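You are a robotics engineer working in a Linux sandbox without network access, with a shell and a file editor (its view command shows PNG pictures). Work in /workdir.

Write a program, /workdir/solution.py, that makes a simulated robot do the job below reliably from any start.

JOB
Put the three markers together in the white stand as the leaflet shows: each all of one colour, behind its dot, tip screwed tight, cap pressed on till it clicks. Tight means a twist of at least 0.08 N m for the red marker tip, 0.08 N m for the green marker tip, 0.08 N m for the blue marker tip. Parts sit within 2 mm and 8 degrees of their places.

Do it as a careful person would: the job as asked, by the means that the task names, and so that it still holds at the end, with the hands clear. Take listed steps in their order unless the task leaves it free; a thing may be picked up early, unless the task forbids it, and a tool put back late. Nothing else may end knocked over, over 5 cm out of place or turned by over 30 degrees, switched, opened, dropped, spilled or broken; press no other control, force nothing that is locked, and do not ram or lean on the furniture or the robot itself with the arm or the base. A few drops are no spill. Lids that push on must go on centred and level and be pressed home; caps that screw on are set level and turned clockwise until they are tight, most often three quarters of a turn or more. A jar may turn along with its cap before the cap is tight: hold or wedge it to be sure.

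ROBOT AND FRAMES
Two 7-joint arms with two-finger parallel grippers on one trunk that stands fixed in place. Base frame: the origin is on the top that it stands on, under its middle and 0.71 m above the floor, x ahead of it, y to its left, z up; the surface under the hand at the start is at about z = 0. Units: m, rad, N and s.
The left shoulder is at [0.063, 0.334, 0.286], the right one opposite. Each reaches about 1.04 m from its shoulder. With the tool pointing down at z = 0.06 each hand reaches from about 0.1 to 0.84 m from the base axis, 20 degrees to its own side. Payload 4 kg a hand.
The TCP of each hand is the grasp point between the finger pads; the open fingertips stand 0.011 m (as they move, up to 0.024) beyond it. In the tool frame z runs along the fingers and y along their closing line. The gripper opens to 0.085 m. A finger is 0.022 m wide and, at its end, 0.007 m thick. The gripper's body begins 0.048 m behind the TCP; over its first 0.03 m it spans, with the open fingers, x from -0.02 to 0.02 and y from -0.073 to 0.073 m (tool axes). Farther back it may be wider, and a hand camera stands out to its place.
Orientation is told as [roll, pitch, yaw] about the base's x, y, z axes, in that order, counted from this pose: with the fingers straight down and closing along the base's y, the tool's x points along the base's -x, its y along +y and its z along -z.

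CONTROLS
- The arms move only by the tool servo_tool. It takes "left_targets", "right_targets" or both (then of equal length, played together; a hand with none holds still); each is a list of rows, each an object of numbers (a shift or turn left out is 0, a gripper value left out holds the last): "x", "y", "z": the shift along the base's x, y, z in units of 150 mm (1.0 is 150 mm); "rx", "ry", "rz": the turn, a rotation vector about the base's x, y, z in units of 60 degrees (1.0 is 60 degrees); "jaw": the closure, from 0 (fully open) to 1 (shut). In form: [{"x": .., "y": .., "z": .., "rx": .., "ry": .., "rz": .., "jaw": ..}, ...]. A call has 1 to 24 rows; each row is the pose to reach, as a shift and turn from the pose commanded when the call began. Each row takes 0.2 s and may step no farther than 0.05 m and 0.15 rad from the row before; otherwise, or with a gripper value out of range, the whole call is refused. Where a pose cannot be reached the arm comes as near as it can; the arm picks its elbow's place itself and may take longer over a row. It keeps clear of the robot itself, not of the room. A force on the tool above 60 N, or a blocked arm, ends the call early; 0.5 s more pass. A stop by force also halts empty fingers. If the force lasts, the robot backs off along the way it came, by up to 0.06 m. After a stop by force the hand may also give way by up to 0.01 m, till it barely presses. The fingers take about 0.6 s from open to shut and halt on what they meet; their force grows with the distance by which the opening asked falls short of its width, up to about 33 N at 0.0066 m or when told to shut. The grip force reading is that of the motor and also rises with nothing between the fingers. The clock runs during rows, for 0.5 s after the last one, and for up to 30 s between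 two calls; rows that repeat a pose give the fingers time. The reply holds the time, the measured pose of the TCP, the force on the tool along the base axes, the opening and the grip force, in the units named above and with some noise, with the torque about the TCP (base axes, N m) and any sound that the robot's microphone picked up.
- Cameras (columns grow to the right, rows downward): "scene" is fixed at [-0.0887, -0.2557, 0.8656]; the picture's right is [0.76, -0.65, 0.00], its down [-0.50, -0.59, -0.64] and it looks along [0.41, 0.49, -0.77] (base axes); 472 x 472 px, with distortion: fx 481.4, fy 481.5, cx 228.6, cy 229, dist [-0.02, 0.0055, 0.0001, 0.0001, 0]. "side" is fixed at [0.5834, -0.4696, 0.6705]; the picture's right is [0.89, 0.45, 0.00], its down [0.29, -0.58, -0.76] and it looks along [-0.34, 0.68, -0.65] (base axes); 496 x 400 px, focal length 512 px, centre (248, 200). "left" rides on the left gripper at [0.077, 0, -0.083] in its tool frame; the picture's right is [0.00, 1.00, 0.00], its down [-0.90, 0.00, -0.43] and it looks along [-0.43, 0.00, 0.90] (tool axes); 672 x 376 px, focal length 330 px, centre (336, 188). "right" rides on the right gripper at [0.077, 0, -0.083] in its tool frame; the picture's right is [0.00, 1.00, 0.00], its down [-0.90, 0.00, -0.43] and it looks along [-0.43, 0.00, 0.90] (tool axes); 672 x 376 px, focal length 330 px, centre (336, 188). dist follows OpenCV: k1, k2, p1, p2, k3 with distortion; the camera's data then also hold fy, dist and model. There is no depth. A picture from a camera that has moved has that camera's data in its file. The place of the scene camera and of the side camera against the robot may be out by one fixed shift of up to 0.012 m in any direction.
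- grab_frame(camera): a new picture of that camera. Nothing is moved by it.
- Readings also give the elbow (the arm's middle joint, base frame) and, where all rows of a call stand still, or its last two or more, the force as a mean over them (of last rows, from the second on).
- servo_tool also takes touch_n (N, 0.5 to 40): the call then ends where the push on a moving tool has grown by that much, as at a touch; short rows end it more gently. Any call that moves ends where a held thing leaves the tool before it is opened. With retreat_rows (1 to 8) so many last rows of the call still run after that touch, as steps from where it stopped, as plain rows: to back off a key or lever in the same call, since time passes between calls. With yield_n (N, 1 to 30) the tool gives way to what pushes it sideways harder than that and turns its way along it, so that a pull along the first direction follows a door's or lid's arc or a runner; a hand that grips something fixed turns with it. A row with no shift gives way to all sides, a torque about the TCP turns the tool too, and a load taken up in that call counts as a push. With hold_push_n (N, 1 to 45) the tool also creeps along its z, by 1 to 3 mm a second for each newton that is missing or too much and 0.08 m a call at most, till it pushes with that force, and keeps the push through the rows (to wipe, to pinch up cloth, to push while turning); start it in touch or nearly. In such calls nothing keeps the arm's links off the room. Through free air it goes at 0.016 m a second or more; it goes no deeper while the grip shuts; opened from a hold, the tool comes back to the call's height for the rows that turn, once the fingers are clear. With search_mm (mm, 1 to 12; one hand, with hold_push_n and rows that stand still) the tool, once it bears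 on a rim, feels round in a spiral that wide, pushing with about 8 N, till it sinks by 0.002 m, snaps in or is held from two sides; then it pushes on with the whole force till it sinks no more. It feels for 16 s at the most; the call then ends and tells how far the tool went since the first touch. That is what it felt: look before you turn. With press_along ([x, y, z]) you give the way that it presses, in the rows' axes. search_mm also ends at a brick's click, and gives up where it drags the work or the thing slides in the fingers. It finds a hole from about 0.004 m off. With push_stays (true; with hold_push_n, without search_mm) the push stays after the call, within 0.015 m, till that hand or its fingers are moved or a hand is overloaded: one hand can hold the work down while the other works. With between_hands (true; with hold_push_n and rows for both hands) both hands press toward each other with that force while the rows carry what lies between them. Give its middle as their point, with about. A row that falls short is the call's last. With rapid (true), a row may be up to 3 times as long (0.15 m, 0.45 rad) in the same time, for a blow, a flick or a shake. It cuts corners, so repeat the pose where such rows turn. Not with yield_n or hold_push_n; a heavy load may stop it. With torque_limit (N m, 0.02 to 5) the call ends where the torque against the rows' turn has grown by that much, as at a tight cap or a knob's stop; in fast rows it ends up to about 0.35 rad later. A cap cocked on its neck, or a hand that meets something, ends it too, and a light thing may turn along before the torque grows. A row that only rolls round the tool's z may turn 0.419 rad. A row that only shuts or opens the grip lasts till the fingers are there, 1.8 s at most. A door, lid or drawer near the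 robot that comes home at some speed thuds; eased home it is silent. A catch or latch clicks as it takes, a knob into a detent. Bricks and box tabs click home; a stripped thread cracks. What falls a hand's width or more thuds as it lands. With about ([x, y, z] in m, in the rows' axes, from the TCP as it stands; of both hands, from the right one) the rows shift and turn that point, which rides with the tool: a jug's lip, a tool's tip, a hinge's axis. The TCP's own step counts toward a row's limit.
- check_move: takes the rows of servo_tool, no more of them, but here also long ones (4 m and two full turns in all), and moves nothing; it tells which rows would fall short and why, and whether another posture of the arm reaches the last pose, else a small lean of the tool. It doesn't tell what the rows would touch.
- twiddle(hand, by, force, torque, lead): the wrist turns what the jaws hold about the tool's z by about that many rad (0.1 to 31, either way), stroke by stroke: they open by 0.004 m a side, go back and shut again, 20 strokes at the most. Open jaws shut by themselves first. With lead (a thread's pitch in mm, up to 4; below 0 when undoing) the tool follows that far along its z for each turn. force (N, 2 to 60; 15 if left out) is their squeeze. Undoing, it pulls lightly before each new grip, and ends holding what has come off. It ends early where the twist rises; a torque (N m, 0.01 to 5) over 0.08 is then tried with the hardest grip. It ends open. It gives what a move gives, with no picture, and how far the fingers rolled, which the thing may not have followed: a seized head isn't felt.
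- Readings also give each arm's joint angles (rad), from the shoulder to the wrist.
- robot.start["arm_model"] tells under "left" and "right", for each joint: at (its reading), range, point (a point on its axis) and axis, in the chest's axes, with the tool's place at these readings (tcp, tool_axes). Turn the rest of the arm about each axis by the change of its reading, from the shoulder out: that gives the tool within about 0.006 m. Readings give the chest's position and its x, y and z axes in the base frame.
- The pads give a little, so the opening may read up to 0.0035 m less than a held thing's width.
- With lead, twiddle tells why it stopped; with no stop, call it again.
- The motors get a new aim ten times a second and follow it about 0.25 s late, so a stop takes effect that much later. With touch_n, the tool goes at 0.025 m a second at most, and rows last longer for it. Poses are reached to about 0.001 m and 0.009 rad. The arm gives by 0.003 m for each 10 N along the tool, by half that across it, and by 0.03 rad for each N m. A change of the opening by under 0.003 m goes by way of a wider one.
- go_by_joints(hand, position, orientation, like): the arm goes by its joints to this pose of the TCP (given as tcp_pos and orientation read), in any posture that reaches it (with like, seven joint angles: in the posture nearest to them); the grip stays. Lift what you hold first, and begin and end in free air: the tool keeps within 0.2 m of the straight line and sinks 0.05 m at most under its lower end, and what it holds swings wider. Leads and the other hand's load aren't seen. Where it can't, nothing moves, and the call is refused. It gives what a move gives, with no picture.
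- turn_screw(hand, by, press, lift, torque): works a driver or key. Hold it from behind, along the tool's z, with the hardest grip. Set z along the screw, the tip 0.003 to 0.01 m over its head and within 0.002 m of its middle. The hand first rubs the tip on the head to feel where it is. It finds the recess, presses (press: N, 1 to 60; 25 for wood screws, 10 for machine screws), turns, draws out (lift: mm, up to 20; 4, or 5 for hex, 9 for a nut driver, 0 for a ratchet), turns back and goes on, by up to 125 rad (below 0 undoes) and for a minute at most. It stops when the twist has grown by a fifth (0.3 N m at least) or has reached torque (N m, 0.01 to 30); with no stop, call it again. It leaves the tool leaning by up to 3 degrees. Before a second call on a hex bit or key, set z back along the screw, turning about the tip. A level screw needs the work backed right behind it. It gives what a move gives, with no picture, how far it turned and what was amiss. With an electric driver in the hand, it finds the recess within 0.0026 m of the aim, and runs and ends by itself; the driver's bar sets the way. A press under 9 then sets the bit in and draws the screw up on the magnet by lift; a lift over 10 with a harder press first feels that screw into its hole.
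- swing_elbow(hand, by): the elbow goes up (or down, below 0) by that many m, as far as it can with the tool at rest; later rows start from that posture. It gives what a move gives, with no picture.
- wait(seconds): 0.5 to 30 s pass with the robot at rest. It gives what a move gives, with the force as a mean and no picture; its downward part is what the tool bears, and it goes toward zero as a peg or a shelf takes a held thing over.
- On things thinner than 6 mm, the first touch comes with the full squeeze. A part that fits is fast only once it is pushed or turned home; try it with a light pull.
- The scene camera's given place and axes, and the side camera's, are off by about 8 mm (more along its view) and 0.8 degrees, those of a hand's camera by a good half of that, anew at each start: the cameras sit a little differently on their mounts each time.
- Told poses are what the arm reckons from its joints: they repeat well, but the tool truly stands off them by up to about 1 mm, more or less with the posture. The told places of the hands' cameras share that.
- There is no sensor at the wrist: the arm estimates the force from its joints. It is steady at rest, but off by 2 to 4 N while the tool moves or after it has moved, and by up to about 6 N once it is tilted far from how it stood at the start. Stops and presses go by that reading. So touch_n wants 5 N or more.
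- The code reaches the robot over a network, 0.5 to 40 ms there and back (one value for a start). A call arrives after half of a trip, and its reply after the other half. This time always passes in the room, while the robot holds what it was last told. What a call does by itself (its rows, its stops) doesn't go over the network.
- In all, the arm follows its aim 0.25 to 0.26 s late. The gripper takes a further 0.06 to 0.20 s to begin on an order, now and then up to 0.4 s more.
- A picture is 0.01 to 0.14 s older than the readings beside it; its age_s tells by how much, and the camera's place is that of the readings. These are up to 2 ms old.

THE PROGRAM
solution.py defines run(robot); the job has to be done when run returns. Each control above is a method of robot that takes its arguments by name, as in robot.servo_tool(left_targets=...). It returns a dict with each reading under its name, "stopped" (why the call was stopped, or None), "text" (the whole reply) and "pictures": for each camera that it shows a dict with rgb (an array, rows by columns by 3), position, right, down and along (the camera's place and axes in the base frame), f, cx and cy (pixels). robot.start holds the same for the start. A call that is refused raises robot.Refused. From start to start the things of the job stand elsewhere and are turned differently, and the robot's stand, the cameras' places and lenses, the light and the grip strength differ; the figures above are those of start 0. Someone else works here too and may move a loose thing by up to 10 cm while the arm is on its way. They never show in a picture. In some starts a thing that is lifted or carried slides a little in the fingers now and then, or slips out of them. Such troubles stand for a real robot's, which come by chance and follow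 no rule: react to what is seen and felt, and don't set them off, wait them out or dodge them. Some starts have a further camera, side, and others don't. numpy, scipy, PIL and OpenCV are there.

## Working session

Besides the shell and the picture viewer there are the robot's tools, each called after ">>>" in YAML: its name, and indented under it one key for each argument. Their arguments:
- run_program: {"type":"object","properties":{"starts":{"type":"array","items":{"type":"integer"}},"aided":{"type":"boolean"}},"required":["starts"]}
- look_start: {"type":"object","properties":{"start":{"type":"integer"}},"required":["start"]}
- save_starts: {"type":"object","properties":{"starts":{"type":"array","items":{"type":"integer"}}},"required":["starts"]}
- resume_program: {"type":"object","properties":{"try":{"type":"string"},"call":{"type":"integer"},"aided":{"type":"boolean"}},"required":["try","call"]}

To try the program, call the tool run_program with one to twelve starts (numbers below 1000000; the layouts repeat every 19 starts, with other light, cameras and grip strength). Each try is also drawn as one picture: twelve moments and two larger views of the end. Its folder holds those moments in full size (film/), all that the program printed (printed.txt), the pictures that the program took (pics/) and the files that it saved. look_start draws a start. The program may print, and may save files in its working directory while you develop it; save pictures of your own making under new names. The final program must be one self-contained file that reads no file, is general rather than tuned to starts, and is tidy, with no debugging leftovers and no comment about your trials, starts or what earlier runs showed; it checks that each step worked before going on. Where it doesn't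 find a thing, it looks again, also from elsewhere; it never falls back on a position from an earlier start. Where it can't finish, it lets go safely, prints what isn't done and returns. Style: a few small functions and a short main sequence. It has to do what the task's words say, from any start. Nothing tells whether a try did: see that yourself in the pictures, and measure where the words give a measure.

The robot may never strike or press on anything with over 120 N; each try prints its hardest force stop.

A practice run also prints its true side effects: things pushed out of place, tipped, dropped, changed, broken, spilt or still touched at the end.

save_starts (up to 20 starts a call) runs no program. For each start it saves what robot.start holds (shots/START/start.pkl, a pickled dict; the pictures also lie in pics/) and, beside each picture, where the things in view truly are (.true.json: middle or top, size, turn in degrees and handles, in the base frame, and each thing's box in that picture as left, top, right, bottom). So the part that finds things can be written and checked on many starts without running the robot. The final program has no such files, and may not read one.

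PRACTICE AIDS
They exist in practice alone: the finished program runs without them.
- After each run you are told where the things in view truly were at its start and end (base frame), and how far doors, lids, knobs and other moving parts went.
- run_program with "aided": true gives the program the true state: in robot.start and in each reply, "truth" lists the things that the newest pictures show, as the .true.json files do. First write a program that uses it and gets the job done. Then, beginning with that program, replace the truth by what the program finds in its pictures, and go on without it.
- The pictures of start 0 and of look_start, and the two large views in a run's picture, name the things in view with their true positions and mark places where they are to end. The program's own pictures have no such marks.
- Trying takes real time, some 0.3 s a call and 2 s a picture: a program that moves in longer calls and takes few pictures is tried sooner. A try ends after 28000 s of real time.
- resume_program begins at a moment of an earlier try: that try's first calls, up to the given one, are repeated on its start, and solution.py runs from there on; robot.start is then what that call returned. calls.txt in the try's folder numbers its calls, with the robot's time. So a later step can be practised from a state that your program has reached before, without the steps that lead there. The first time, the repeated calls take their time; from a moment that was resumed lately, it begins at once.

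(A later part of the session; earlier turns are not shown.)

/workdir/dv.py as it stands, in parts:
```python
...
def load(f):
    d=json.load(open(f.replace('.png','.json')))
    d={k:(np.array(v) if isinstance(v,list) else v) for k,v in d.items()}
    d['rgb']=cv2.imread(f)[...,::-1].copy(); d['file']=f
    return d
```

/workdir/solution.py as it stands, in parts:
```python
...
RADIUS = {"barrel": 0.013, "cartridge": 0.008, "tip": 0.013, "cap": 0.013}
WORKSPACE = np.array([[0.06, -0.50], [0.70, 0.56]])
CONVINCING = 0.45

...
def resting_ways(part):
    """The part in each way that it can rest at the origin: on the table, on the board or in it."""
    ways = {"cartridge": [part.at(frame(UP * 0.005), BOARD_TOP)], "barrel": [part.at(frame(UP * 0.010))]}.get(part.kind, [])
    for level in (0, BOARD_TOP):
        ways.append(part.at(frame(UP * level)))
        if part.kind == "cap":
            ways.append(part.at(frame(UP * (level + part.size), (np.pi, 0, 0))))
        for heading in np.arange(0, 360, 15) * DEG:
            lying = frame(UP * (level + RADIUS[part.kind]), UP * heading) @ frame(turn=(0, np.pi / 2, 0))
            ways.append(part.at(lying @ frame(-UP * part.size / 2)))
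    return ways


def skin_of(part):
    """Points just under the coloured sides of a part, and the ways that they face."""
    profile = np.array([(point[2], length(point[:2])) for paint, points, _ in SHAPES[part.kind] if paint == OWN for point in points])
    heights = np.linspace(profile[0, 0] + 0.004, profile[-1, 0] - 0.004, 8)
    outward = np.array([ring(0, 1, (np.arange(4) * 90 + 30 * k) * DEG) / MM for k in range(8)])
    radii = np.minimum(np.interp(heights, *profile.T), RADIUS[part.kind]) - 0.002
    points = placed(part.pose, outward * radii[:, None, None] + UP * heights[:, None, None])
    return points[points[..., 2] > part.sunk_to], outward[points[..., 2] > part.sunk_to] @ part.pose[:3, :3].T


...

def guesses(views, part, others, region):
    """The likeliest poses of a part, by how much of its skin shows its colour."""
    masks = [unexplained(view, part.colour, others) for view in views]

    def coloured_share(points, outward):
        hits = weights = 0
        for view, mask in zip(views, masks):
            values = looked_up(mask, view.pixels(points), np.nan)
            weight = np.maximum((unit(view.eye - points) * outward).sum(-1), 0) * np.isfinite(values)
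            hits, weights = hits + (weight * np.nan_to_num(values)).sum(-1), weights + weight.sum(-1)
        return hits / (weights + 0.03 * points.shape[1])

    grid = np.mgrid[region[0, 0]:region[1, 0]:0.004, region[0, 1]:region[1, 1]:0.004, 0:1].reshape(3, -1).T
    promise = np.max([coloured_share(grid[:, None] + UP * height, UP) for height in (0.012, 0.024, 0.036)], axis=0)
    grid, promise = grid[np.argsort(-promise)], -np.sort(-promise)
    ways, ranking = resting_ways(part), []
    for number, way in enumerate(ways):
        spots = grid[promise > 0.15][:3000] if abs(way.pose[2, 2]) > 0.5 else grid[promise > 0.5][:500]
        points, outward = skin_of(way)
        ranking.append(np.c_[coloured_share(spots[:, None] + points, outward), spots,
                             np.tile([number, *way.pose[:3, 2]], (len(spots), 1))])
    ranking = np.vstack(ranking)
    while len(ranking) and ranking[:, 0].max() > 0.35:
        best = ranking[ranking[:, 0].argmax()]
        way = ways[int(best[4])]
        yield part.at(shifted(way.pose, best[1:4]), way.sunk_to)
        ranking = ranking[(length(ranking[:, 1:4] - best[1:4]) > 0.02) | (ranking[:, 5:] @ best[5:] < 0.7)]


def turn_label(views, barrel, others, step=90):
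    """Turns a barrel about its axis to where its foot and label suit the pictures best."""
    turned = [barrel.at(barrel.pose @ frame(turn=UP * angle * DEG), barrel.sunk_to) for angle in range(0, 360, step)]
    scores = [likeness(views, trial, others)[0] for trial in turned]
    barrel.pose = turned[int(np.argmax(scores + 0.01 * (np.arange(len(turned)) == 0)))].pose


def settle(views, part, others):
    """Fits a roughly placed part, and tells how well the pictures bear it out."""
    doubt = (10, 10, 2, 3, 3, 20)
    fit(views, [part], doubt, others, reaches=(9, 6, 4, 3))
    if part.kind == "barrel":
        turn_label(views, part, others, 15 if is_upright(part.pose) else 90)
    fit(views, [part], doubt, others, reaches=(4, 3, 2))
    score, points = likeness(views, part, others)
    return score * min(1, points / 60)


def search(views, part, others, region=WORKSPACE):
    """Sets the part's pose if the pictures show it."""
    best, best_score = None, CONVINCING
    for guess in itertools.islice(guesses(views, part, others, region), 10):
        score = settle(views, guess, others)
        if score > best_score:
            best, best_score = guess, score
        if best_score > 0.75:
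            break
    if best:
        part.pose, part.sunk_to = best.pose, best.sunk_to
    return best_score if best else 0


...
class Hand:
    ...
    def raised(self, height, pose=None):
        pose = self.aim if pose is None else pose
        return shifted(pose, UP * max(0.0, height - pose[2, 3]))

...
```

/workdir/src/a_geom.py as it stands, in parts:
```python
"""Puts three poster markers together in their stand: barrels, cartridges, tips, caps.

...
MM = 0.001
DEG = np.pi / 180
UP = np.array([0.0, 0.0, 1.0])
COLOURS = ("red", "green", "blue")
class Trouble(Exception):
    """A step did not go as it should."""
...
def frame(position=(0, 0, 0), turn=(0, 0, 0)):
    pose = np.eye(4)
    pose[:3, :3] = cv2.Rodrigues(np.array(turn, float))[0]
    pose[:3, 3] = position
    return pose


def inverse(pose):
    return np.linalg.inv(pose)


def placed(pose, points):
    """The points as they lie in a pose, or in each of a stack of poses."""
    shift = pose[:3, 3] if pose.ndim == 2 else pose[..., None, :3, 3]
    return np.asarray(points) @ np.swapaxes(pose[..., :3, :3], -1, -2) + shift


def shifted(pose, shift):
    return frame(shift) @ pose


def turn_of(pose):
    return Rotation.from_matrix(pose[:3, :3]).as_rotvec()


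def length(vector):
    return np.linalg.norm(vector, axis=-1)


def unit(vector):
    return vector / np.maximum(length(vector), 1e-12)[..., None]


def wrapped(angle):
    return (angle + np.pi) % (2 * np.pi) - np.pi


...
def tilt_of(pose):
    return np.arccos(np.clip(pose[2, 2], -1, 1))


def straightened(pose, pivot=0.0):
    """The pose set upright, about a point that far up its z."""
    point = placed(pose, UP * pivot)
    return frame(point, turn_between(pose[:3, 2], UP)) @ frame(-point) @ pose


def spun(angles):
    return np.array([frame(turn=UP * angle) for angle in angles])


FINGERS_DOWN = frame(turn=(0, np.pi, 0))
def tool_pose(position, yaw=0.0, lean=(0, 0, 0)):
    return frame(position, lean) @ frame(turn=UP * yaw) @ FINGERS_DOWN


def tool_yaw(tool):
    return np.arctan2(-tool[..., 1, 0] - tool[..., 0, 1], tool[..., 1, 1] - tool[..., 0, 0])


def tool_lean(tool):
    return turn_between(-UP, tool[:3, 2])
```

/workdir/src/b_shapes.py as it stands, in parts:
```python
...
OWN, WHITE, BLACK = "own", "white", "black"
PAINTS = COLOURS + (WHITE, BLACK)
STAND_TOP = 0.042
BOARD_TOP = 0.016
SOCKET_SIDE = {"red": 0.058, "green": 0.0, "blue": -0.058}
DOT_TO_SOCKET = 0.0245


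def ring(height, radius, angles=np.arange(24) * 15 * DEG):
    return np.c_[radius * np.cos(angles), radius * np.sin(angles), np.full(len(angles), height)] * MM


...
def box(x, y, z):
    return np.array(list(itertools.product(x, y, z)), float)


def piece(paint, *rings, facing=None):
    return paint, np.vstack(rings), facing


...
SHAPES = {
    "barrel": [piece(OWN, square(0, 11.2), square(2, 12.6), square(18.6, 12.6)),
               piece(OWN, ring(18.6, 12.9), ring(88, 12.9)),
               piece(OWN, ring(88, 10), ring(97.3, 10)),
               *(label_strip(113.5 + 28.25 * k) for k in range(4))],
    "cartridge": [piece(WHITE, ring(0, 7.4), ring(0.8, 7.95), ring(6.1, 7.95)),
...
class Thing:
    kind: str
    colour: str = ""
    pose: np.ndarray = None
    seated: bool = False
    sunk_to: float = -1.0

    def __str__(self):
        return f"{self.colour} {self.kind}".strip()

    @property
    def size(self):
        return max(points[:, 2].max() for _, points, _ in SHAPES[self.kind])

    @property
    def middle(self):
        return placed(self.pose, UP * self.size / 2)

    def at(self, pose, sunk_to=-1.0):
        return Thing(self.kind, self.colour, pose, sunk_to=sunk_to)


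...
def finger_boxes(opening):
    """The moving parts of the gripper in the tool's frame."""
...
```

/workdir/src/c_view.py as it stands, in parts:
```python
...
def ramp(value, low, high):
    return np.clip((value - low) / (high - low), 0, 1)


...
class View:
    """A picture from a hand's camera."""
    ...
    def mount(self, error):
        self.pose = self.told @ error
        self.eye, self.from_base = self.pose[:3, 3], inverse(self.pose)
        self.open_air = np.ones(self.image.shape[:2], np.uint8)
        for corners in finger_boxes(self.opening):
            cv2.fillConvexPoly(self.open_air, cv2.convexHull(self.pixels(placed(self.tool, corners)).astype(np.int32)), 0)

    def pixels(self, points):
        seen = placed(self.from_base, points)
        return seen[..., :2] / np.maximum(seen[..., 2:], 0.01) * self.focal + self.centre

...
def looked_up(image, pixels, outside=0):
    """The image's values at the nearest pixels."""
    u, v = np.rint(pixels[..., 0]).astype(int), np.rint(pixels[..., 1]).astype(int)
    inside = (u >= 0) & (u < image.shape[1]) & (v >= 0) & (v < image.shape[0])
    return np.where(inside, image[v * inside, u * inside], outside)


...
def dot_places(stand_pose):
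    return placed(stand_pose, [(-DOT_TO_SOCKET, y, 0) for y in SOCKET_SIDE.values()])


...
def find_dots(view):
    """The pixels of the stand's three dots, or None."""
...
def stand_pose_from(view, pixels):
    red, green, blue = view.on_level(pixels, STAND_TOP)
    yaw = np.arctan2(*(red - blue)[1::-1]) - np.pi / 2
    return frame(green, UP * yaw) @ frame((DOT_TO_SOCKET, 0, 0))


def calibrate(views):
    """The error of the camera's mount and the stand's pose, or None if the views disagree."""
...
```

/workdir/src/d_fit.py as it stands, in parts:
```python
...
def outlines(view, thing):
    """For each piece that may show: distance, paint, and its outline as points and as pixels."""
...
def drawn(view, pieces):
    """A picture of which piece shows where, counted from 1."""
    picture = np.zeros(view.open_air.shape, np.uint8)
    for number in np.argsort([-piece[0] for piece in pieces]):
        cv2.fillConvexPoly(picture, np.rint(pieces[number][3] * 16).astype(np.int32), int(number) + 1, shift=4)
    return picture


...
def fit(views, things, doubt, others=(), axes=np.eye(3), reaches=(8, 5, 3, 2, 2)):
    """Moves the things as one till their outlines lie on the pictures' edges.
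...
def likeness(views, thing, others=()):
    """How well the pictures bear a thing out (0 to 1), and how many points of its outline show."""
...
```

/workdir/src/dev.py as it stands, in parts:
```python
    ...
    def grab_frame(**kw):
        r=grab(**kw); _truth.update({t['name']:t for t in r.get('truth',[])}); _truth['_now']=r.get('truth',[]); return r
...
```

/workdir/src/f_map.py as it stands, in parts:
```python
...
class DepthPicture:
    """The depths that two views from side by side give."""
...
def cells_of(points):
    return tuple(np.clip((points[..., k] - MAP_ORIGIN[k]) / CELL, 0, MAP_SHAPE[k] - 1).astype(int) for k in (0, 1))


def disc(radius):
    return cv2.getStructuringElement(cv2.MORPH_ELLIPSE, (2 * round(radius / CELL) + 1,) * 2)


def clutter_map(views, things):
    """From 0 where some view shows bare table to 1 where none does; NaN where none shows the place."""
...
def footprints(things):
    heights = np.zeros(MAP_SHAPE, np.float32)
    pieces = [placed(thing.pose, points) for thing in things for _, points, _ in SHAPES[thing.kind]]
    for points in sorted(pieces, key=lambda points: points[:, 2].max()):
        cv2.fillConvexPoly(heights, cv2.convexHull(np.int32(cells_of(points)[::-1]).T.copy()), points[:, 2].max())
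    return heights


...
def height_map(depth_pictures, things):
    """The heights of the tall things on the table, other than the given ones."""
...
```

View /workdir/tmp/b.png

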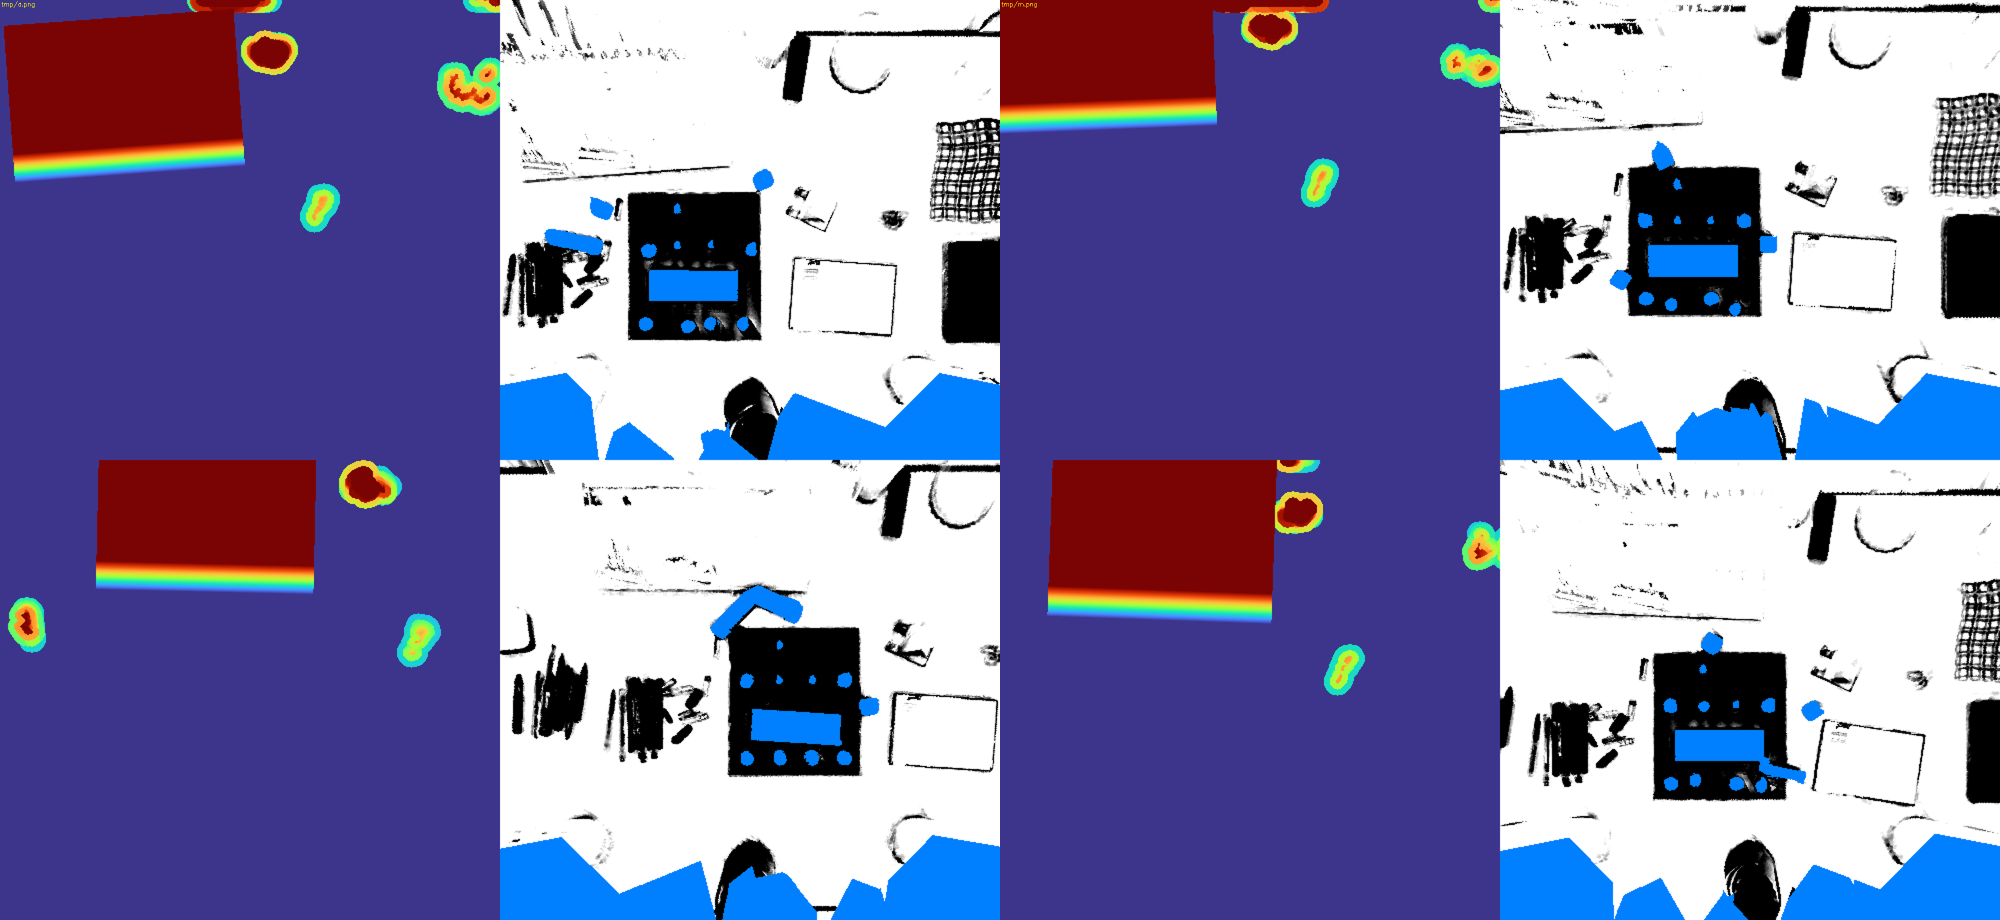

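```bash
cd /workdir; cat > src/m_hand.py <<'E'


# ---------------------------------------------------------------- moving a hand

FULL_OPENING = 0.085
CLEAR_HEIGHT = 0.33
UPPER_ARM, FOREARM, WRIST_TO_TCP = 0.421, 0.314, 0.31
UNWORKABLE = 1000


class Hand:
    """One arm: its last readings, the pose it was last told, its load and its camera's calibration."""

    def __init__(self, robot, side):
        self.robot, self.side = robot, side
        self.outward = 1 if side == "left" else -1
        self.shoulder = np.array(robot.start["arm_model"][side]["point"][1]) + robot.start["chest position"]
        self.mount_error = np.eye(4)
        self.parked, self.load, self.load_in_tool = False, None, None
        self.note(robot.start)
        self.aim = self.pose

    def note(self, reply):
        position, angles, self.width, self.joints = (
            np.array(reply[f"{self.side}_{name}"]) for name in ("tcp_pos", "orientation", "grip_width", "joint angles"))
        self.pose = frame(position, Rotation.from_euler("xyz", angles).as_rotvec()) @ FINGERS_DOWN
        if self.load:
            self.load.pose = self.pose @ self.load_in_tool
        return reply

    def use(self, control, **options):
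        """Runs one of the robot's own skills with this hand."""
        reply = self.note(getattr(self.robot, control)(hand=self.side, **options))
        self.aim = self.pose
        return reply

    def look(self):
        self.note(self.robot.wait(seconds=0.5))
        return View(self, self.robot.grab_frame(camera=self.side)["pictures"][self.side])

    def to_wrist(self, tool):
        return tool[..., :3, 3] - WRIST_TO_TCP * tool[..., :3, 2] - self.shoulder

    def bearing(self, tool):
        wrist = self.to_wrist(tool)
        return np.arctan2(wrist[..., 1], wrist[..., 0])

    def roll(self, tool):
        """The wrist's roll for a pose, from 0 to a full turn; it cannot pass through 0."""
        return (tool_yaw(tool) - self.bearing(tool)) % (2 * np.pi)

    def rolled_at(self, position, roll, pitch=0):
        """A pose with the wrist rolled so many degrees outward, and the fingers pitched forward."""
        yaw = self.bearing(tool_pose(position)) + self.outward * roll * DEG
        return tool_pose(position, yaw) @ frame(turn=(0, -pitch * DEG, 0))

    def strain(self, tools):
        """A cost for each pose that grows toward the limits of the arm."""
        wrist = self.to_wrist(tools)
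        span, far_span = length(wrist), length(wrist + UP * 0.14)
        along = unit(wrist)
        slant = np.arccos(np.clip((FOREARM ** 2 + span ** 2 - UPPER_ARM ** 2) / (2 * FOREARM * span), -1, 1))[..., None]
        forearm = along * np.cos(slant) - unit(UP - along * along[..., 2:]) * np.sin(slant)
        bend = np.arccos(np.clip((forearm * tools[..., :3, 2]).sum(-1), -1, 1))
        lean = np.arccos(np.clip(-tools[..., 2, 2], -1, 1))
        loads = np.array([ramp(far_span, 0.55, 0.715), ramp(span, 0.4, 0.28), ramp(bend, 85 * DEG, 112 * DEG),
                          ramp(lean, 35 * DEG, 65 * DEG),
                          ramp(np.abs(self.roll(tools) - np.pi) + 0.6 * lean, 120 * DEG, 160 * DEG)])
        return (3 * loads ** 2).sum(0) + UNWORKABLE * (loads >= 1).any(0)

    def path(self, poses, step=0.045, turn_step=0.14):
        """Short steps through the poses. Large turns go the way round that the wrist allows."""
        steps, last = [], self.aim
        felt = np.pi - self.outward * self.joints[6]
        roll = felt + wrapped(self.roll(last) - felt)
        for pose in poses:
            yaw, lean, new_lean = tool_yaw(last), tool_lean(last), tool_lean(pose)
            swing, turn = wrapped(self.bearing(pose) - self.bearing(last)), wrapped(tool_yaw(pose) - yaw)
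            if abs(turn) > 0.2 or abs(swing) > 0.2:
                turn = self.roll(pose) - roll + swing
            shift = pose[:3, 3] - last[:3, 3]
            count = int(max(length(shift) / step, np.hypot(turn, length(new_lean - lean)) / turn_step)) + 1
            count += int(count * min(abs(turn), length(new_lean - lean), 1) * length(new_lean + lean) / 8)
            steps += [tool_pose(last[:3, 3] + share * shift, yaw + share * turn, lean + share * (new_lean - lean))
                      for share in np.arange(1, count + 1) / count]
            last, roll = pose, roll + turn - swing
        return steps

    def rows(self, steps, opening=None):
        rows, last = [], np.zeros(3)
        for pose in steps:
            turn = turn_of(pose @ inverse(self.aim))
            turn = min((turn, turn - 2 * np.pi * unit(turn)), key=lambda same: length(same - last))
            values = np.r_[(pose[:3, 3] - self.aim[:3, 3]) / 0.15, turn / (60 * DEG)]
            rows.append(dict(zip(("x", "y", "z", "rx", "ry", "rz"), values.tolist())))
            if opening is not None:
                rows[-1]["jaw"] = float(np.clip(1 - opening / FULL_OPENING, 0, 1))
            last = turn
        return {f"{self.side}_targets": rows}

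    def can_follow(self, *poses):
        try:
            steps = self.path(poses, step=0.4, turn_step=0.9)
            return "fall short" not in self.robot.check_move(**self.rows(steps))["text"]
        except self.robot.Refused:
            return False

    def move(self, *poses, opening=None, step=0.045, **options):
        """Goes through the poses. Only a touch that was asked for may end the move early."""
        steps = self.path(poses, step)
        for numbers in np.array_split(np.arange(len(steps)), len(steps) // 22 + 1):
            reply = self.note(self.robot.servo_tool(**self.rows([steps[k] for k in numbers], opening), **options))
            short = "out of reach" in reply["text"]
            self.aim = self.pose if reply["stopped"] or short else steps[numbers[-1]]
            if short or (reply["stopped"] and "touch_n" not in options):
                raise Trouble(f"the {self.side} hand did not get there: {reply['stopped'] or 'out of reach'}")
            if reply["stopped"]:
                break
        return reply

    def grip(self, opening):
        self.move(self.aim, opening=opening)

    def go_exactly(self, pose):
        """Goes to a nearby pose and takes out what the arm is left off it."""
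        self.move(pose)
        for _ in range(3):
            miss, turn = pose[:3, 3] - self.pose[:3, 3], turn_of(pose @ inverse(self.pose))
            if length(miss[:2]) < 0.6 * MM and abs(miss[2]) < 1.5 * MM and length(turn) < 0.7 * DEG:
                return
            share = 0.7 if length(miss) < 2 * MM else 1.0
            aim = frame(turn=share * turn) @ self.aim
            aim[:3, 3] = self.aim[:3, 3] + share * miss
            self.move(aim)

    def lower(self, height, force):
        """Goes straight down to a height, or till it touches with that force."""
        return self.move(shifted(self.aim, UP * (height - self.aim[2, 3])), step=0.006, touch_n=force)

    def rise(self, height):
        if self.aim[2, 3] < height - 2 * MM:
            self.move(raised(self.aim, height))

    def park(self):
        if not self.parked:
            self.rise(CLEAR_HEIGHT)
            spot = tool_pose(self.shoulder * (1, 1, 0) + (0.27, 0.2 * self.outward, CLEAR_HEIGHT))
            roll = np.clip(np.pi - self.outward * self.joints[6], 1.2, 5.1)
            self.move(tool_pose(spot[:3, 3], self.bearing(spot) + roll))
            self.parked = True
E
python3 - <<'E'
s=open('/workdir/src/a_geom.py').read()
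s=s.replace('''def turn_of(pose):''','''def raised(pose, height):
    return shifted(pose, UP * max(0.0, height - pose[2, 3]))


def turn_of(pose):''')
open('/workdir/src/a_geom.py','w').write(s)

s=open('/workdir/src/b_shapes.py').read()
s+='''

def box_skin(corners, spacing):
    """Points all over the faces of a box."""
    low, high = corners.min(0), corners.max(0)
    points = box(*(np.linspace(a, b, int((b - a) / spacing) + 2) for a, b in zip(low, high)))
    return points[(np.isclose(points, low) | np.isclose(points, high)).any(1)]


def hand_skin(opening):
    """Points all over the hand and its wrist, in the tool's frame."""
    fingers = [box_skin(corners, 0.006 if number % 4 < 2 else 0.012) for number, corners in enumerate(finger_boxes(opening))]
    fittings = [box((-0.02, 0.02), (-0.068, 0.068), (-0.09, -0.05)), box((0.04, 0.097), (-0.02, 0.02), (-0.11, -0.066)),
                box((-0.06, -0.04), (-0.02, 0.02), (-0.115, -0.08)), box((0.04, 0.087), (-0.045, 0.045), (-0.18, -0.14))]
    wrist = [ring(-back, 40 if back < 120 else 50, np.arange(18) * 20 * DEG) for back in range(65, 370, 25)]
    return np.vstack(fingers + [box_skin(corners, 0.014) for corners in fittings] + wrist)
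'''
open('/workdir/src/b_shapes.py','w').write(s)

s=open('/workdir/src/e_search.py').read()
s=s.replace('for level in (0, BOARD_TOP):','for level in (0, BOARD_TOP, STAND_TOP):')
s=s.replace('def guesses(views, part, others, region):','def guesses(views, part, others):')
s=s.replace("np.mgrid[region[0, 0]:region[1, 0]:0.004, region[0, 1]:region[1, 1]:0.004, 0:1]","np.mgrid[0.06:0.70:0.004, -0.56:0.56:0.004, 0:1]")
s=s.replace('WORKSPACE = np.array([[0.06, -0.50], [0.70, 0.56]])\n','')
s=s.replace('def search(views, part, others, region=WORKSPACE, least=CONVINCING):','def search(views, part, others, least):')
s=s.replace('guesses(views, part, others, region), 10)','guesses(views, part, others), 10)')
s=s.replace('''        points, outward = skin_of(way)
''','''        if way.middle[2] > STAND_TOP + 0.004 and number > len(ways) * 2 / 3:
            spots = spots[length(spots[:, :2] - others[0].pose[:2, 3]) < 0.1]
        points, outward = skin_of(way)
''')
open('/workdir/src/e_search.py','w').write(s)
E
cat > src/e_search.py <<'E'


# ---------------------------------------------------------------- finding the parts

CONVINCING = 0.45


def is_upright(pose):
    return tilt_of(pose) < 25 * DEG


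def resting_ways(part, level):
    """The part in each way that it can rest at the origin on a surface, or in a recess of it."""
    ways = [part.at(frame(UP * level))]
    if part.kind == "cap":
        ways.append(part.at(frame(UP * (level + part.size), (np.pi, 0, 0))))
    if part.kind in ("barrel", "cartridge") and level > 0:
        depth = 0.018 if level == STAND_TOP else 0.011 if part.kind == "cartridge" else 0.006
        ways.append(part.at(frame(UP * (level - depth)), level))
    for heading in np.arange(0, 360, 15) * DEG:
        ways.append(part.at(lying_pose(part, UP * level, heading)))
    return ways


def lying_pose(part, spot, heading):
    return frame(spot + UP * RADIUS[part.kind], UP * heading) @ frame(turn=(0, np.pi / 2, 0)) @ frame(-UP * part.size / 2)


def skin_of(part):
    """Points just under the coloured sides of a part, and the ways that they face."""
    profile = np.array([(point[2], length(point[:2])) for paint, points, _ in SHAPES[part.kind] if paint == OWN for point in points])
    heights = np.linspace(profile[0, 0] + 0.004, profile[-1, 0] - 0.004, 8)
    outward = np.array([ring(0, 1, (np.arange(4) * 90 + 30 * k) * DEG) / MM for k in range(8)])
    radii = np.minimum(np.interp(heights, *profile.T), RADIUS[part.kind]) - 0.002
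    points = placed(part.pose, outward * radii[:, None, None] + UP * heights[:, None, None])
    return points[points[..., 2] > part.sunk_to], outward[points[..., 2] > part.sunk_to] @ part.pose[:3, :3].T


def unexplained(view, colour, others):
    """Where a colour shows that no other thing accounts for; NaN where the fingers hide the view."""
    pieces = [piece for other in others for piece in outlines(view, other)]
    same = np.array([0] + [piece[1] == PAINTS.index(colour) for piece in pieces], np.uint8)[drawn(view, pieces)]
    mask = np.where(cv2.dilate(same, np.ones((5, 5))), 0.2, view.masks[PAINTS.index(colour)])
    return np.where(view.open_air, mask, np.nan)


def guesses(views, part, others, stand):
    """The likeliest poses of a part, by how much of its skin shows its colour."""
    masks = [unexplained(view, part.colour, others) for view in views]

    def coloured_share(points, outward):
        hits = weights = 0
        for view, mask in zip(views, masks):
            values = looked_up(mask, view.pixels(points), np.nan)
            weight = np.maximum((unit(view.eye - points) * outward).sum(-1), 0) * np.isfinite(values)
            hits, weights = hits + (weight * np.nan_to_num(values)).sum(-1), weights + weight.sum(-1)
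        return hits / (weights + 0.03 * points.shape[1])

    table = np.mgrid[0.06:0.70:0.004, -0.56:0.56:0.004, 0:1].reshape(3, -1).T
    on_stand = (np.abs(placed(inverse(stand.pose), table)[:, :2]) < (0.036, 0.09)).all(1)
    ways, ranking = [], []
    for level, grid in ((0, table), (BOARD_TOP, table), (STAND_TOP, table[on_stand])):
        promise = np.max([coloured_share(grid[:, None] + UP * (level + up), UP) for up in (0.01, 0.024)], axis=0)
        grid, promise = grid[np.argsort(-promise)], -np.sort(-promise)
        for way in resting_ways(part, level):
            spots = grid[promise > 0.15][:3000] if abs(way.pose[2, 2]) > 0.5 else grid[promise > 0.5][:500]
            points, outward = skin_of(way)
            ranking.append(np.c_[coloured_share(spots[:, None] + points, outward), spots,
                                 np.tile([len(ways), *way.pose[:3, 2]], (len(spots), 1))])
            ways.append(way)
    ranking = np.vstack(ranking)
    while len(ranking) and ranking[:, 0].max() > 0.35:
        best = ranking[ranking[:, 0].argmax()]
        way = ways[int(best[4])]
        yield part.at(shifted(way.pose, best[1:4]), way.sunk_to)
        ranking = ranking[(length(ranking[:, 1:4] - best[1:4]) > 0.02) | (ranking[:, 5:] @ best[5:] < 0.7)]


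def turn_label(views, barrel, others, step=90):
    """Turns a barrel about its axis to where its foot and label suit the pictures best."""
    turned = [barrel.at(barrel.pose @ spin, barrel.sunk_to) for spin in spun(np.arange(0, 360, step) * DEG)]
    scores = [likeness(views, trial, others)[0] for trial in turned]
    barrel.pose = turned[int(np.argmax(scores + 0.02 * (np.arange(len(turned)) == 0)))].pose


def settle(views, part, others, doubt=(10, 10, 2, 3, 3, 20)):
    """Fits a roughly placed part, and tells how well the pictures bear it out."""
    fit(views, [part], doubt, others, reaches=(9, 6, 4, 3))
    if part.kind == "barrel":
        turn_label(views, part, others, 15 if is_upright(part.pose) else 90)
    fit(views, [part], doubt, others, reaches=(4, 3, 2))
    score, points = likeness(views, part, others)
    return score * min(1, points / 60)


def search(views, part, others, stand, least):
    """Sets the part's pose if at least two pictures show it."""
    best, best_score = None, least
    for guess in itertools.islice(guesses(views, part, others, stand), 10):
        score = settle(views, guess, others)
        if score > best_score and sum(likeness([view], guess, others)[0] > 0.3 for view in views) >= 2:
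            best, best_score = guess, score
        if best_score > 0.72:
            break
    if best:
        part.pose, part.sunk_to, part.lost = best.pose, best.sunk_to, False
E
python3 - <<'E'
s=open('/workdir/src/b_shapes.py').read()
s=s.replace('''DOT_TO_SOCKET = 0.0245
''','''DOT_TO_SOCKET = 0.0245
RADIUS = {"barrel": 0.013, "cartridge": 0.008, "tip": 0.013, "cap": 0.013}
SEAT_HEIGHT = {"barrel": 0.024, "cartridge": 0.044, "tip": 0.112, "cap": 0.128}
STEPS = tuple(SEAT_HEIGHT)
''')
s=s.replace('''    seated: bool = False
    sunk_to: float = -1.0
''','''    sunk_to: float = -1.0
    lost: bool = False
    done: bool = False
''')
s=s.replace('return Thing(self.kind, self.colour, pose, sunk_to=sunk_to)','return Thing(self.kind, self.colour, pose, sunk_to)')
open('/workdir/src/b_shapes.py','w').write(s)
E
cat > src/n_scene.py <<'E'


# ---------------------------------------------------------------- what is known of the table

MARGINS = ((0.0, 40), (0.002, 8), (0.005, 3), (0.010, 1), (0.018, 0.4))


class Scene:
    """The hands, the stand, the parts, and maps of what else is on the table."""

    def __init__(self, robot):
        self.hands = [Hand(robot, side) for side in ("left", "right")]
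        self.stand = Thing("stand")
        self.parts = [Thing(kind, colour, lost=True) for kind in STEPS for colour in COLOURS]
        self.heights, self.clutter = np.zeros((2, *MAP_SHAPE), np.float32)

    def things(self, *left_out):
        return [thing for thing in [self.stand] + self.parts if not thing.lost and thing not in left_out]

    def marker(self, colour):
        """The parts of a colour that are in place, from the barrel on."""
        return [part for part in self.parts if part.colour == colour and part.done]

    def assembly(self):
        return [self.stand] + [part for part in self.parts if part.done]

    def seat(self, part):
        """Where a part is to end: in its socket, or on the axis of its barrel."""
        seat = straightened(self.stand.pose) @ frame((0, SOCKET_SIDE[part.colour], SEAT_HEIGHT[part.kind] - STAND_TOP))
        if part.kind != "barrel":
            barrel = self.marker(part.colour)[0]
            seat[:2, 3] = placed(barrel.pose, UP * barrel.size)[:2]
        return seat

    def obstacles(self, margin, *left_out):
        """The heights that a hand has to stay above, to keep that far from things."""
        heights = cv2.dilate(np.maximum(self.heights, footprints(self.things(*left_out))), disc(margin))
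        return heights + margin * (heights > 0)

    def crowding(self, tools, skin, *left_out):
        """A cost for each pose of a hand that grows as it comes near to things."""
        limits = [(self.obstacles(margin, *left_out), weight) for margin, weight in MARGINS]
        clutter, costs = cv2.dilate(np.nan_to_num(self.clutter), disc(CELL)), [[]]
        for some in np.array_split(tools, len(tools) // 300 + 1):
            points = placed(some, skin)
            cells, z = cells_of(points), points[..., 2]
            low = clutter[cells] * ramp(z, BOARD_TOP + 0.002, 0.005)
            cost = UNWORKABLE * (z.min(1) < 0.002) + 15 * low.max(1) + 0.3 * low.sum(1)
            for heights, weight in limits:
                count = (z < heights[cells]).sum(1)
                cost += weight * ((count > 0) + 0.01 * count)
            costs.append(cost)
        return np.concatenate(costs)

    def call(self, hand):
        """Parks the other hand, so that this one can work."""
        for other in self.hands:
            if other is not hand:
                other.park()
        hand.parked = False

    def nearest_hand(self, point):
        """The hand that reaches above a point with the most ease."""
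        return min(self.hands, key=lambda hand: hand.strain(hand.rolled_at((*point[:2], 0.15), 180)) + hand.parked)


def crossing_height(scene, hand, start, end, opening):
    """The height at which the hand and its load pass over everything, and past its own shoulder."""
    skin = hand_skin(opening)
    if hand.load:
        skin = np.vstack([skin, *(placed(hand.load_in_tool, points) for _, points, _ in SHAPES[hand.load.kind])])
    steps = np.array([start] + hand.path([end], step=0.02, turn_step=0.2))
    points, wrist = placed(steps, skin), hand.to_wrist(steps)
    floor = np.maximum(scene.obstacles(0.02, hand.load)[cells_of(points)], 0.115)
    over_things = (floor - points[..., 2]).max(1)
    past_shoulder = np.sqrt(np.maximum(0.3 ** 2 - length(wrist[:, :2]) ** 2, 0)) - np.abs(wrist[:, 2])
    return min((steps[:, 2, 3] + np.maximum(over_things, past_shoulder * (length(wrist) < 0.3))).max(), 0.38)


def travel(scene, hand, pose, opening=None):
    """Takes a hand up, across and down to a pose."""
    scene.call(hand)
    height = crossing_height(scene, hand, hand.aim, pose, max(hand.width, opening or 0))
    hand.rise(height)
    hand.move(raised(pose, height), opening=opening)
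    if pose[2, 3] < height - 2 * MM:
        hand.move(pose)


def look_from(scene, hand, pose):
    travel(scene, hand, pose, None if hand.load else FULL_OPENING)
    return hand.look()
E
cat > src/o_look.py <<'E'


# ---------------------------------------------------------------- looking around

# Each station: x, y toward the hand's own side, z, and the forward pitch of the fingers.
STATIONS = ((0.38, 0.25, 0.33, 0), (0.2, 0.25, 0.33, 0), (0.2, 0.06, 0.33, 0), (0.38, 0.06, 0.33, 0), (0.42, 0.12, 0.38, 40))
# Each look at the stand for calibration: the wrist's roll, z and pitch.
CALIBRATION_LOOKS = ((50, 0.17, 0), (120, 0.17, -20), (190, 0.17, 0), (260, 0.15, 0))


def station_views(scene, hand, stations, sidesteps=(0.0,), roll=42):
    scene.call(hand)
    hand.rise(CLEAR_HEIGHT)
    views = []
    for (x, y, z, pitch), sidestep in itertools.product(stations, sidesteps):
        hand.move(hand.rolled_at((x, y * hand.outward, z), roll, pitch) @ frame((0, sidestep, 0)), opening=FULL_OPENING)
        views.append(hand.look())
    return views


def sighted_stand(views):
    """The stand's pose from the last of the views that shows its dots, or None."""
    return next((stand_pose_from(view, dots) for view in views[::-1] if (dots := find_dots(view)) is not None), None)


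def calibrate_hand(scene, hand, views):
    """Finds the stand, and from it how the camera sits on the hand. Returns the views that it took."""
    for attempt in range(4):
        if attempt:
            views = station_views(scene, hand, STATIONS[:4], roll=42 + 70 * attempt)
        if (pose := sighted_stand(views)) is None:
            continue
        close = []
        hand.move(hand.rolled_at((*pose[:2, 3], 0.3), CALIBRATION_LOOKS[0][0]))
        for roll, height, pitch in CALIBRATION_LOOKS:
            hand.move(hand.rolled_at((*pose[:2, 3], height + 0.02 * attempt), roll + 10 * attempt, pitch))
            close.append(hand.look())
        if found := calibrate(views + close) or calibrate(close):
            hand.mount_error, scene.stand.pose = found
            return close
    raise Trouble("the stand was not found")


def recognise(scene, views):
    """Searches the views for the lost parts, the clearest first."""
    for least, kind in itertools.product((0.62, CONVINCING), ("barrel", "cartridge", "cap", "tip")):
        for part in scene.parts:
            if part.lost and part.kind == kind:
                search(views, part, scene.things(), scene.stand, least)


def survey(scene):
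    """Calibrates both cameras, finds the stand and the parts, and maps the table."""
    pairs, close = [], []
    for hand in scene.hands:
        views = station_views(scene, hand, STATIONS, sidesteps=(-0.022, 0.022))
        close += calibrate_hand(scene, hand, views)
        pairs += zip(views[::2], views[1::2])
    views = [view for pair in pairs for view in pair] + close
    for view in views:
        view.mount(view.hand.mount_error)
    recognise(scene, [first for first, _ in pairs if tool_lean(first.tool) @ tool_lean(first.tool) < 0.1] + close)
    scene.clutter = clutter_map(views, scene.things())
    scene.heights = height_map([DepthPicture(*pair) for pair in pairs], scene.things())
    for middle, radius in [(np.zeros(3), 0.085)] + [(hand.shoulder, 0.052) for hand in scene.hands]:
        scene.heights[length(MAP_POINTS[..., :2] - middle[:2]) < radius] = 0.3


def notice_changes(scene, views):
    """Marks as lost each loose part that the views should show and do not."""
    for part in scene.things(*scene.assembly(), *(hand.load for hand in scene.hands)):
        score, points = likeness(views, part, scene.things(part))
        if points > 60 and score < 0.3:
            part.lost = settle(views, part, scene.things(part)) < CONVINCING


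def views_around(scene, point, rolls=(60, 180, 300), height=0.27):
    spot = np.clip(point[:2], (0.2, -0.4), (0.46, 0.4))
    hand = next((hand for hand in scene.hands if hand.load), None) or scene.nearest_hand(spot)
    if abs(hand.roll(hand.aim) - np.pi) > 0.1 and hand.outward * (hand.roll(hand.aim) - np.pi) > 0:
        rolls = rolls[::-1]
    return [look_from(scene, hand, hand.rolled_at((*spot, height), roll)) for roll in rolls]


def find_again(scene, wanted):
    """Looks for lost parts where they were last seen, and then all over the table."""
    for part in wanted:
        if part.lost and part.pose is not None:
            views = views_around(scene, part.middle)
            follow_stand(scene, views)
            notice_changes(scene, views)
            recognise(scene, views)
    if any(part.lost for part in wanted):
        roll = np.random.uniform(40, 100)
        views = [view for hand in scene.hands for view in station_views(scene, hand, STATIONS[:4], roll=roll)]
        notice_changes(scene, views)
        recognise(scene, views)
    scene.heights[scene.heights < cv2.dilate(footprints(wanted and scene.things()), disc(0.004)) * 0] = 0


def follow_stand(scene, views):
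    """Fits the stand with all that is in it, and tells whether the views bear that out."""
    assembly = scene.assembly()
    others = scene.things(*assembly)
    pose = sighted_stand(views)
    if pose is not None and length(dot_places(pose) - dot_places(scene.stand.pose)).max() > 0.004:
        motion = pose @ inverse(scene.stand.pose)
        for thing in assembly:
            thing.pose = motion @ thing.pose
    fit(views, assembly, (3, 3, 0.3, 0.1, 0.1, 2), others)
    return likeness(views, scene.stand, scene.things(scene.stand))[0] > CONVINCING
E
```

```text
(no output)
```

```bash
cd /workdir; wc -l src/*.py; grep -n "def raised\|def spun\|def straightened\|def tool_yaw" src/a_geom.py; grep -n "def hand_skin\|SEAT_HEIGHT =\|lost: bool" src/b_shapes.py; tail -32 src/o_look.py; grep -n "yaw_of\|yaw_and_lean" src/*.py
```

```text
  102 src/a_geom.py
  109 src/b_shapes.py
  114 src/c_view.py
  112 src/d_fit.py
   31 src/dev.py
  106 src/e_search.py
  105 src/f_map.py
  150 src/m_hand.py
   92 src/n_scene.py
  111 src/o_look.py
 1032 total
47:def raised(pose, height):
79:def straightened(pose, pivot=0.0):
85:def spun(angles):
96:def tool_yaw(tool):
11:SEAT_HEIGHT = {"barrel": 0.024, "cartridge": 0.044, "tip": 0.112, "cap": 0.128}
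62:    lost: bool = False
103:def hand_skin(opening):
    if abs(hand.roll(hand.aim) - np.pi) > 0.1 and hand.outward * (hand.roll(hand.aim) - np.pi) > 0:
        rolls = rolls[::-1]
    return [look_from(scene, hand, hand.rolled_at((*spot, height), roll)) for roll in rolls]


def find_again(scene, wanted):
    """Looks for lost parts where they were last seen, and then all over the table."""
    for part in wanted:
        if part.lost and part.pose is not None:
            views = views_around(scene, part.middle)
            follow_stand(scene, views)
            notice_changes(scene, views)
            recognise(scene, views)
    if any(part.lost for part in wanted):
        roll = np.random.uniform(40, 100)
        views = [view for hand in scene.hands for view in station_views(scene, hand, STATIONS[:4], roll=roll)]
        notice_changes(scene, views)
        recognise(scene, views)
    scene.heights[scene.heights < cv2.dilate(footprints(wanted and scene.things()), disc(0.004)) * 0] = 0


def follow_stand(scene, views):
    """Fits the stand with all that is in it, and tells whether the views bear that out."""
    assembly = scene.assembly()
    others = scene.things(*assembly)
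    pose = sighted_stand(views)
    if pose is not None and length(dot_places(pose) - dot_places(scene.stand.pose)).max() > 0.004:
        motion = pose @ inverse(scene.stand.pose)
        for thing in assembly:
            thing.pose = motion @ thing.pose
    fit(views, assembly, (3, 3, 0.3, 0.1, 0.1, 2), others)
    return likeness(views, scene.stand, scene.things(scene.stand))[0] > CONVINCING
```

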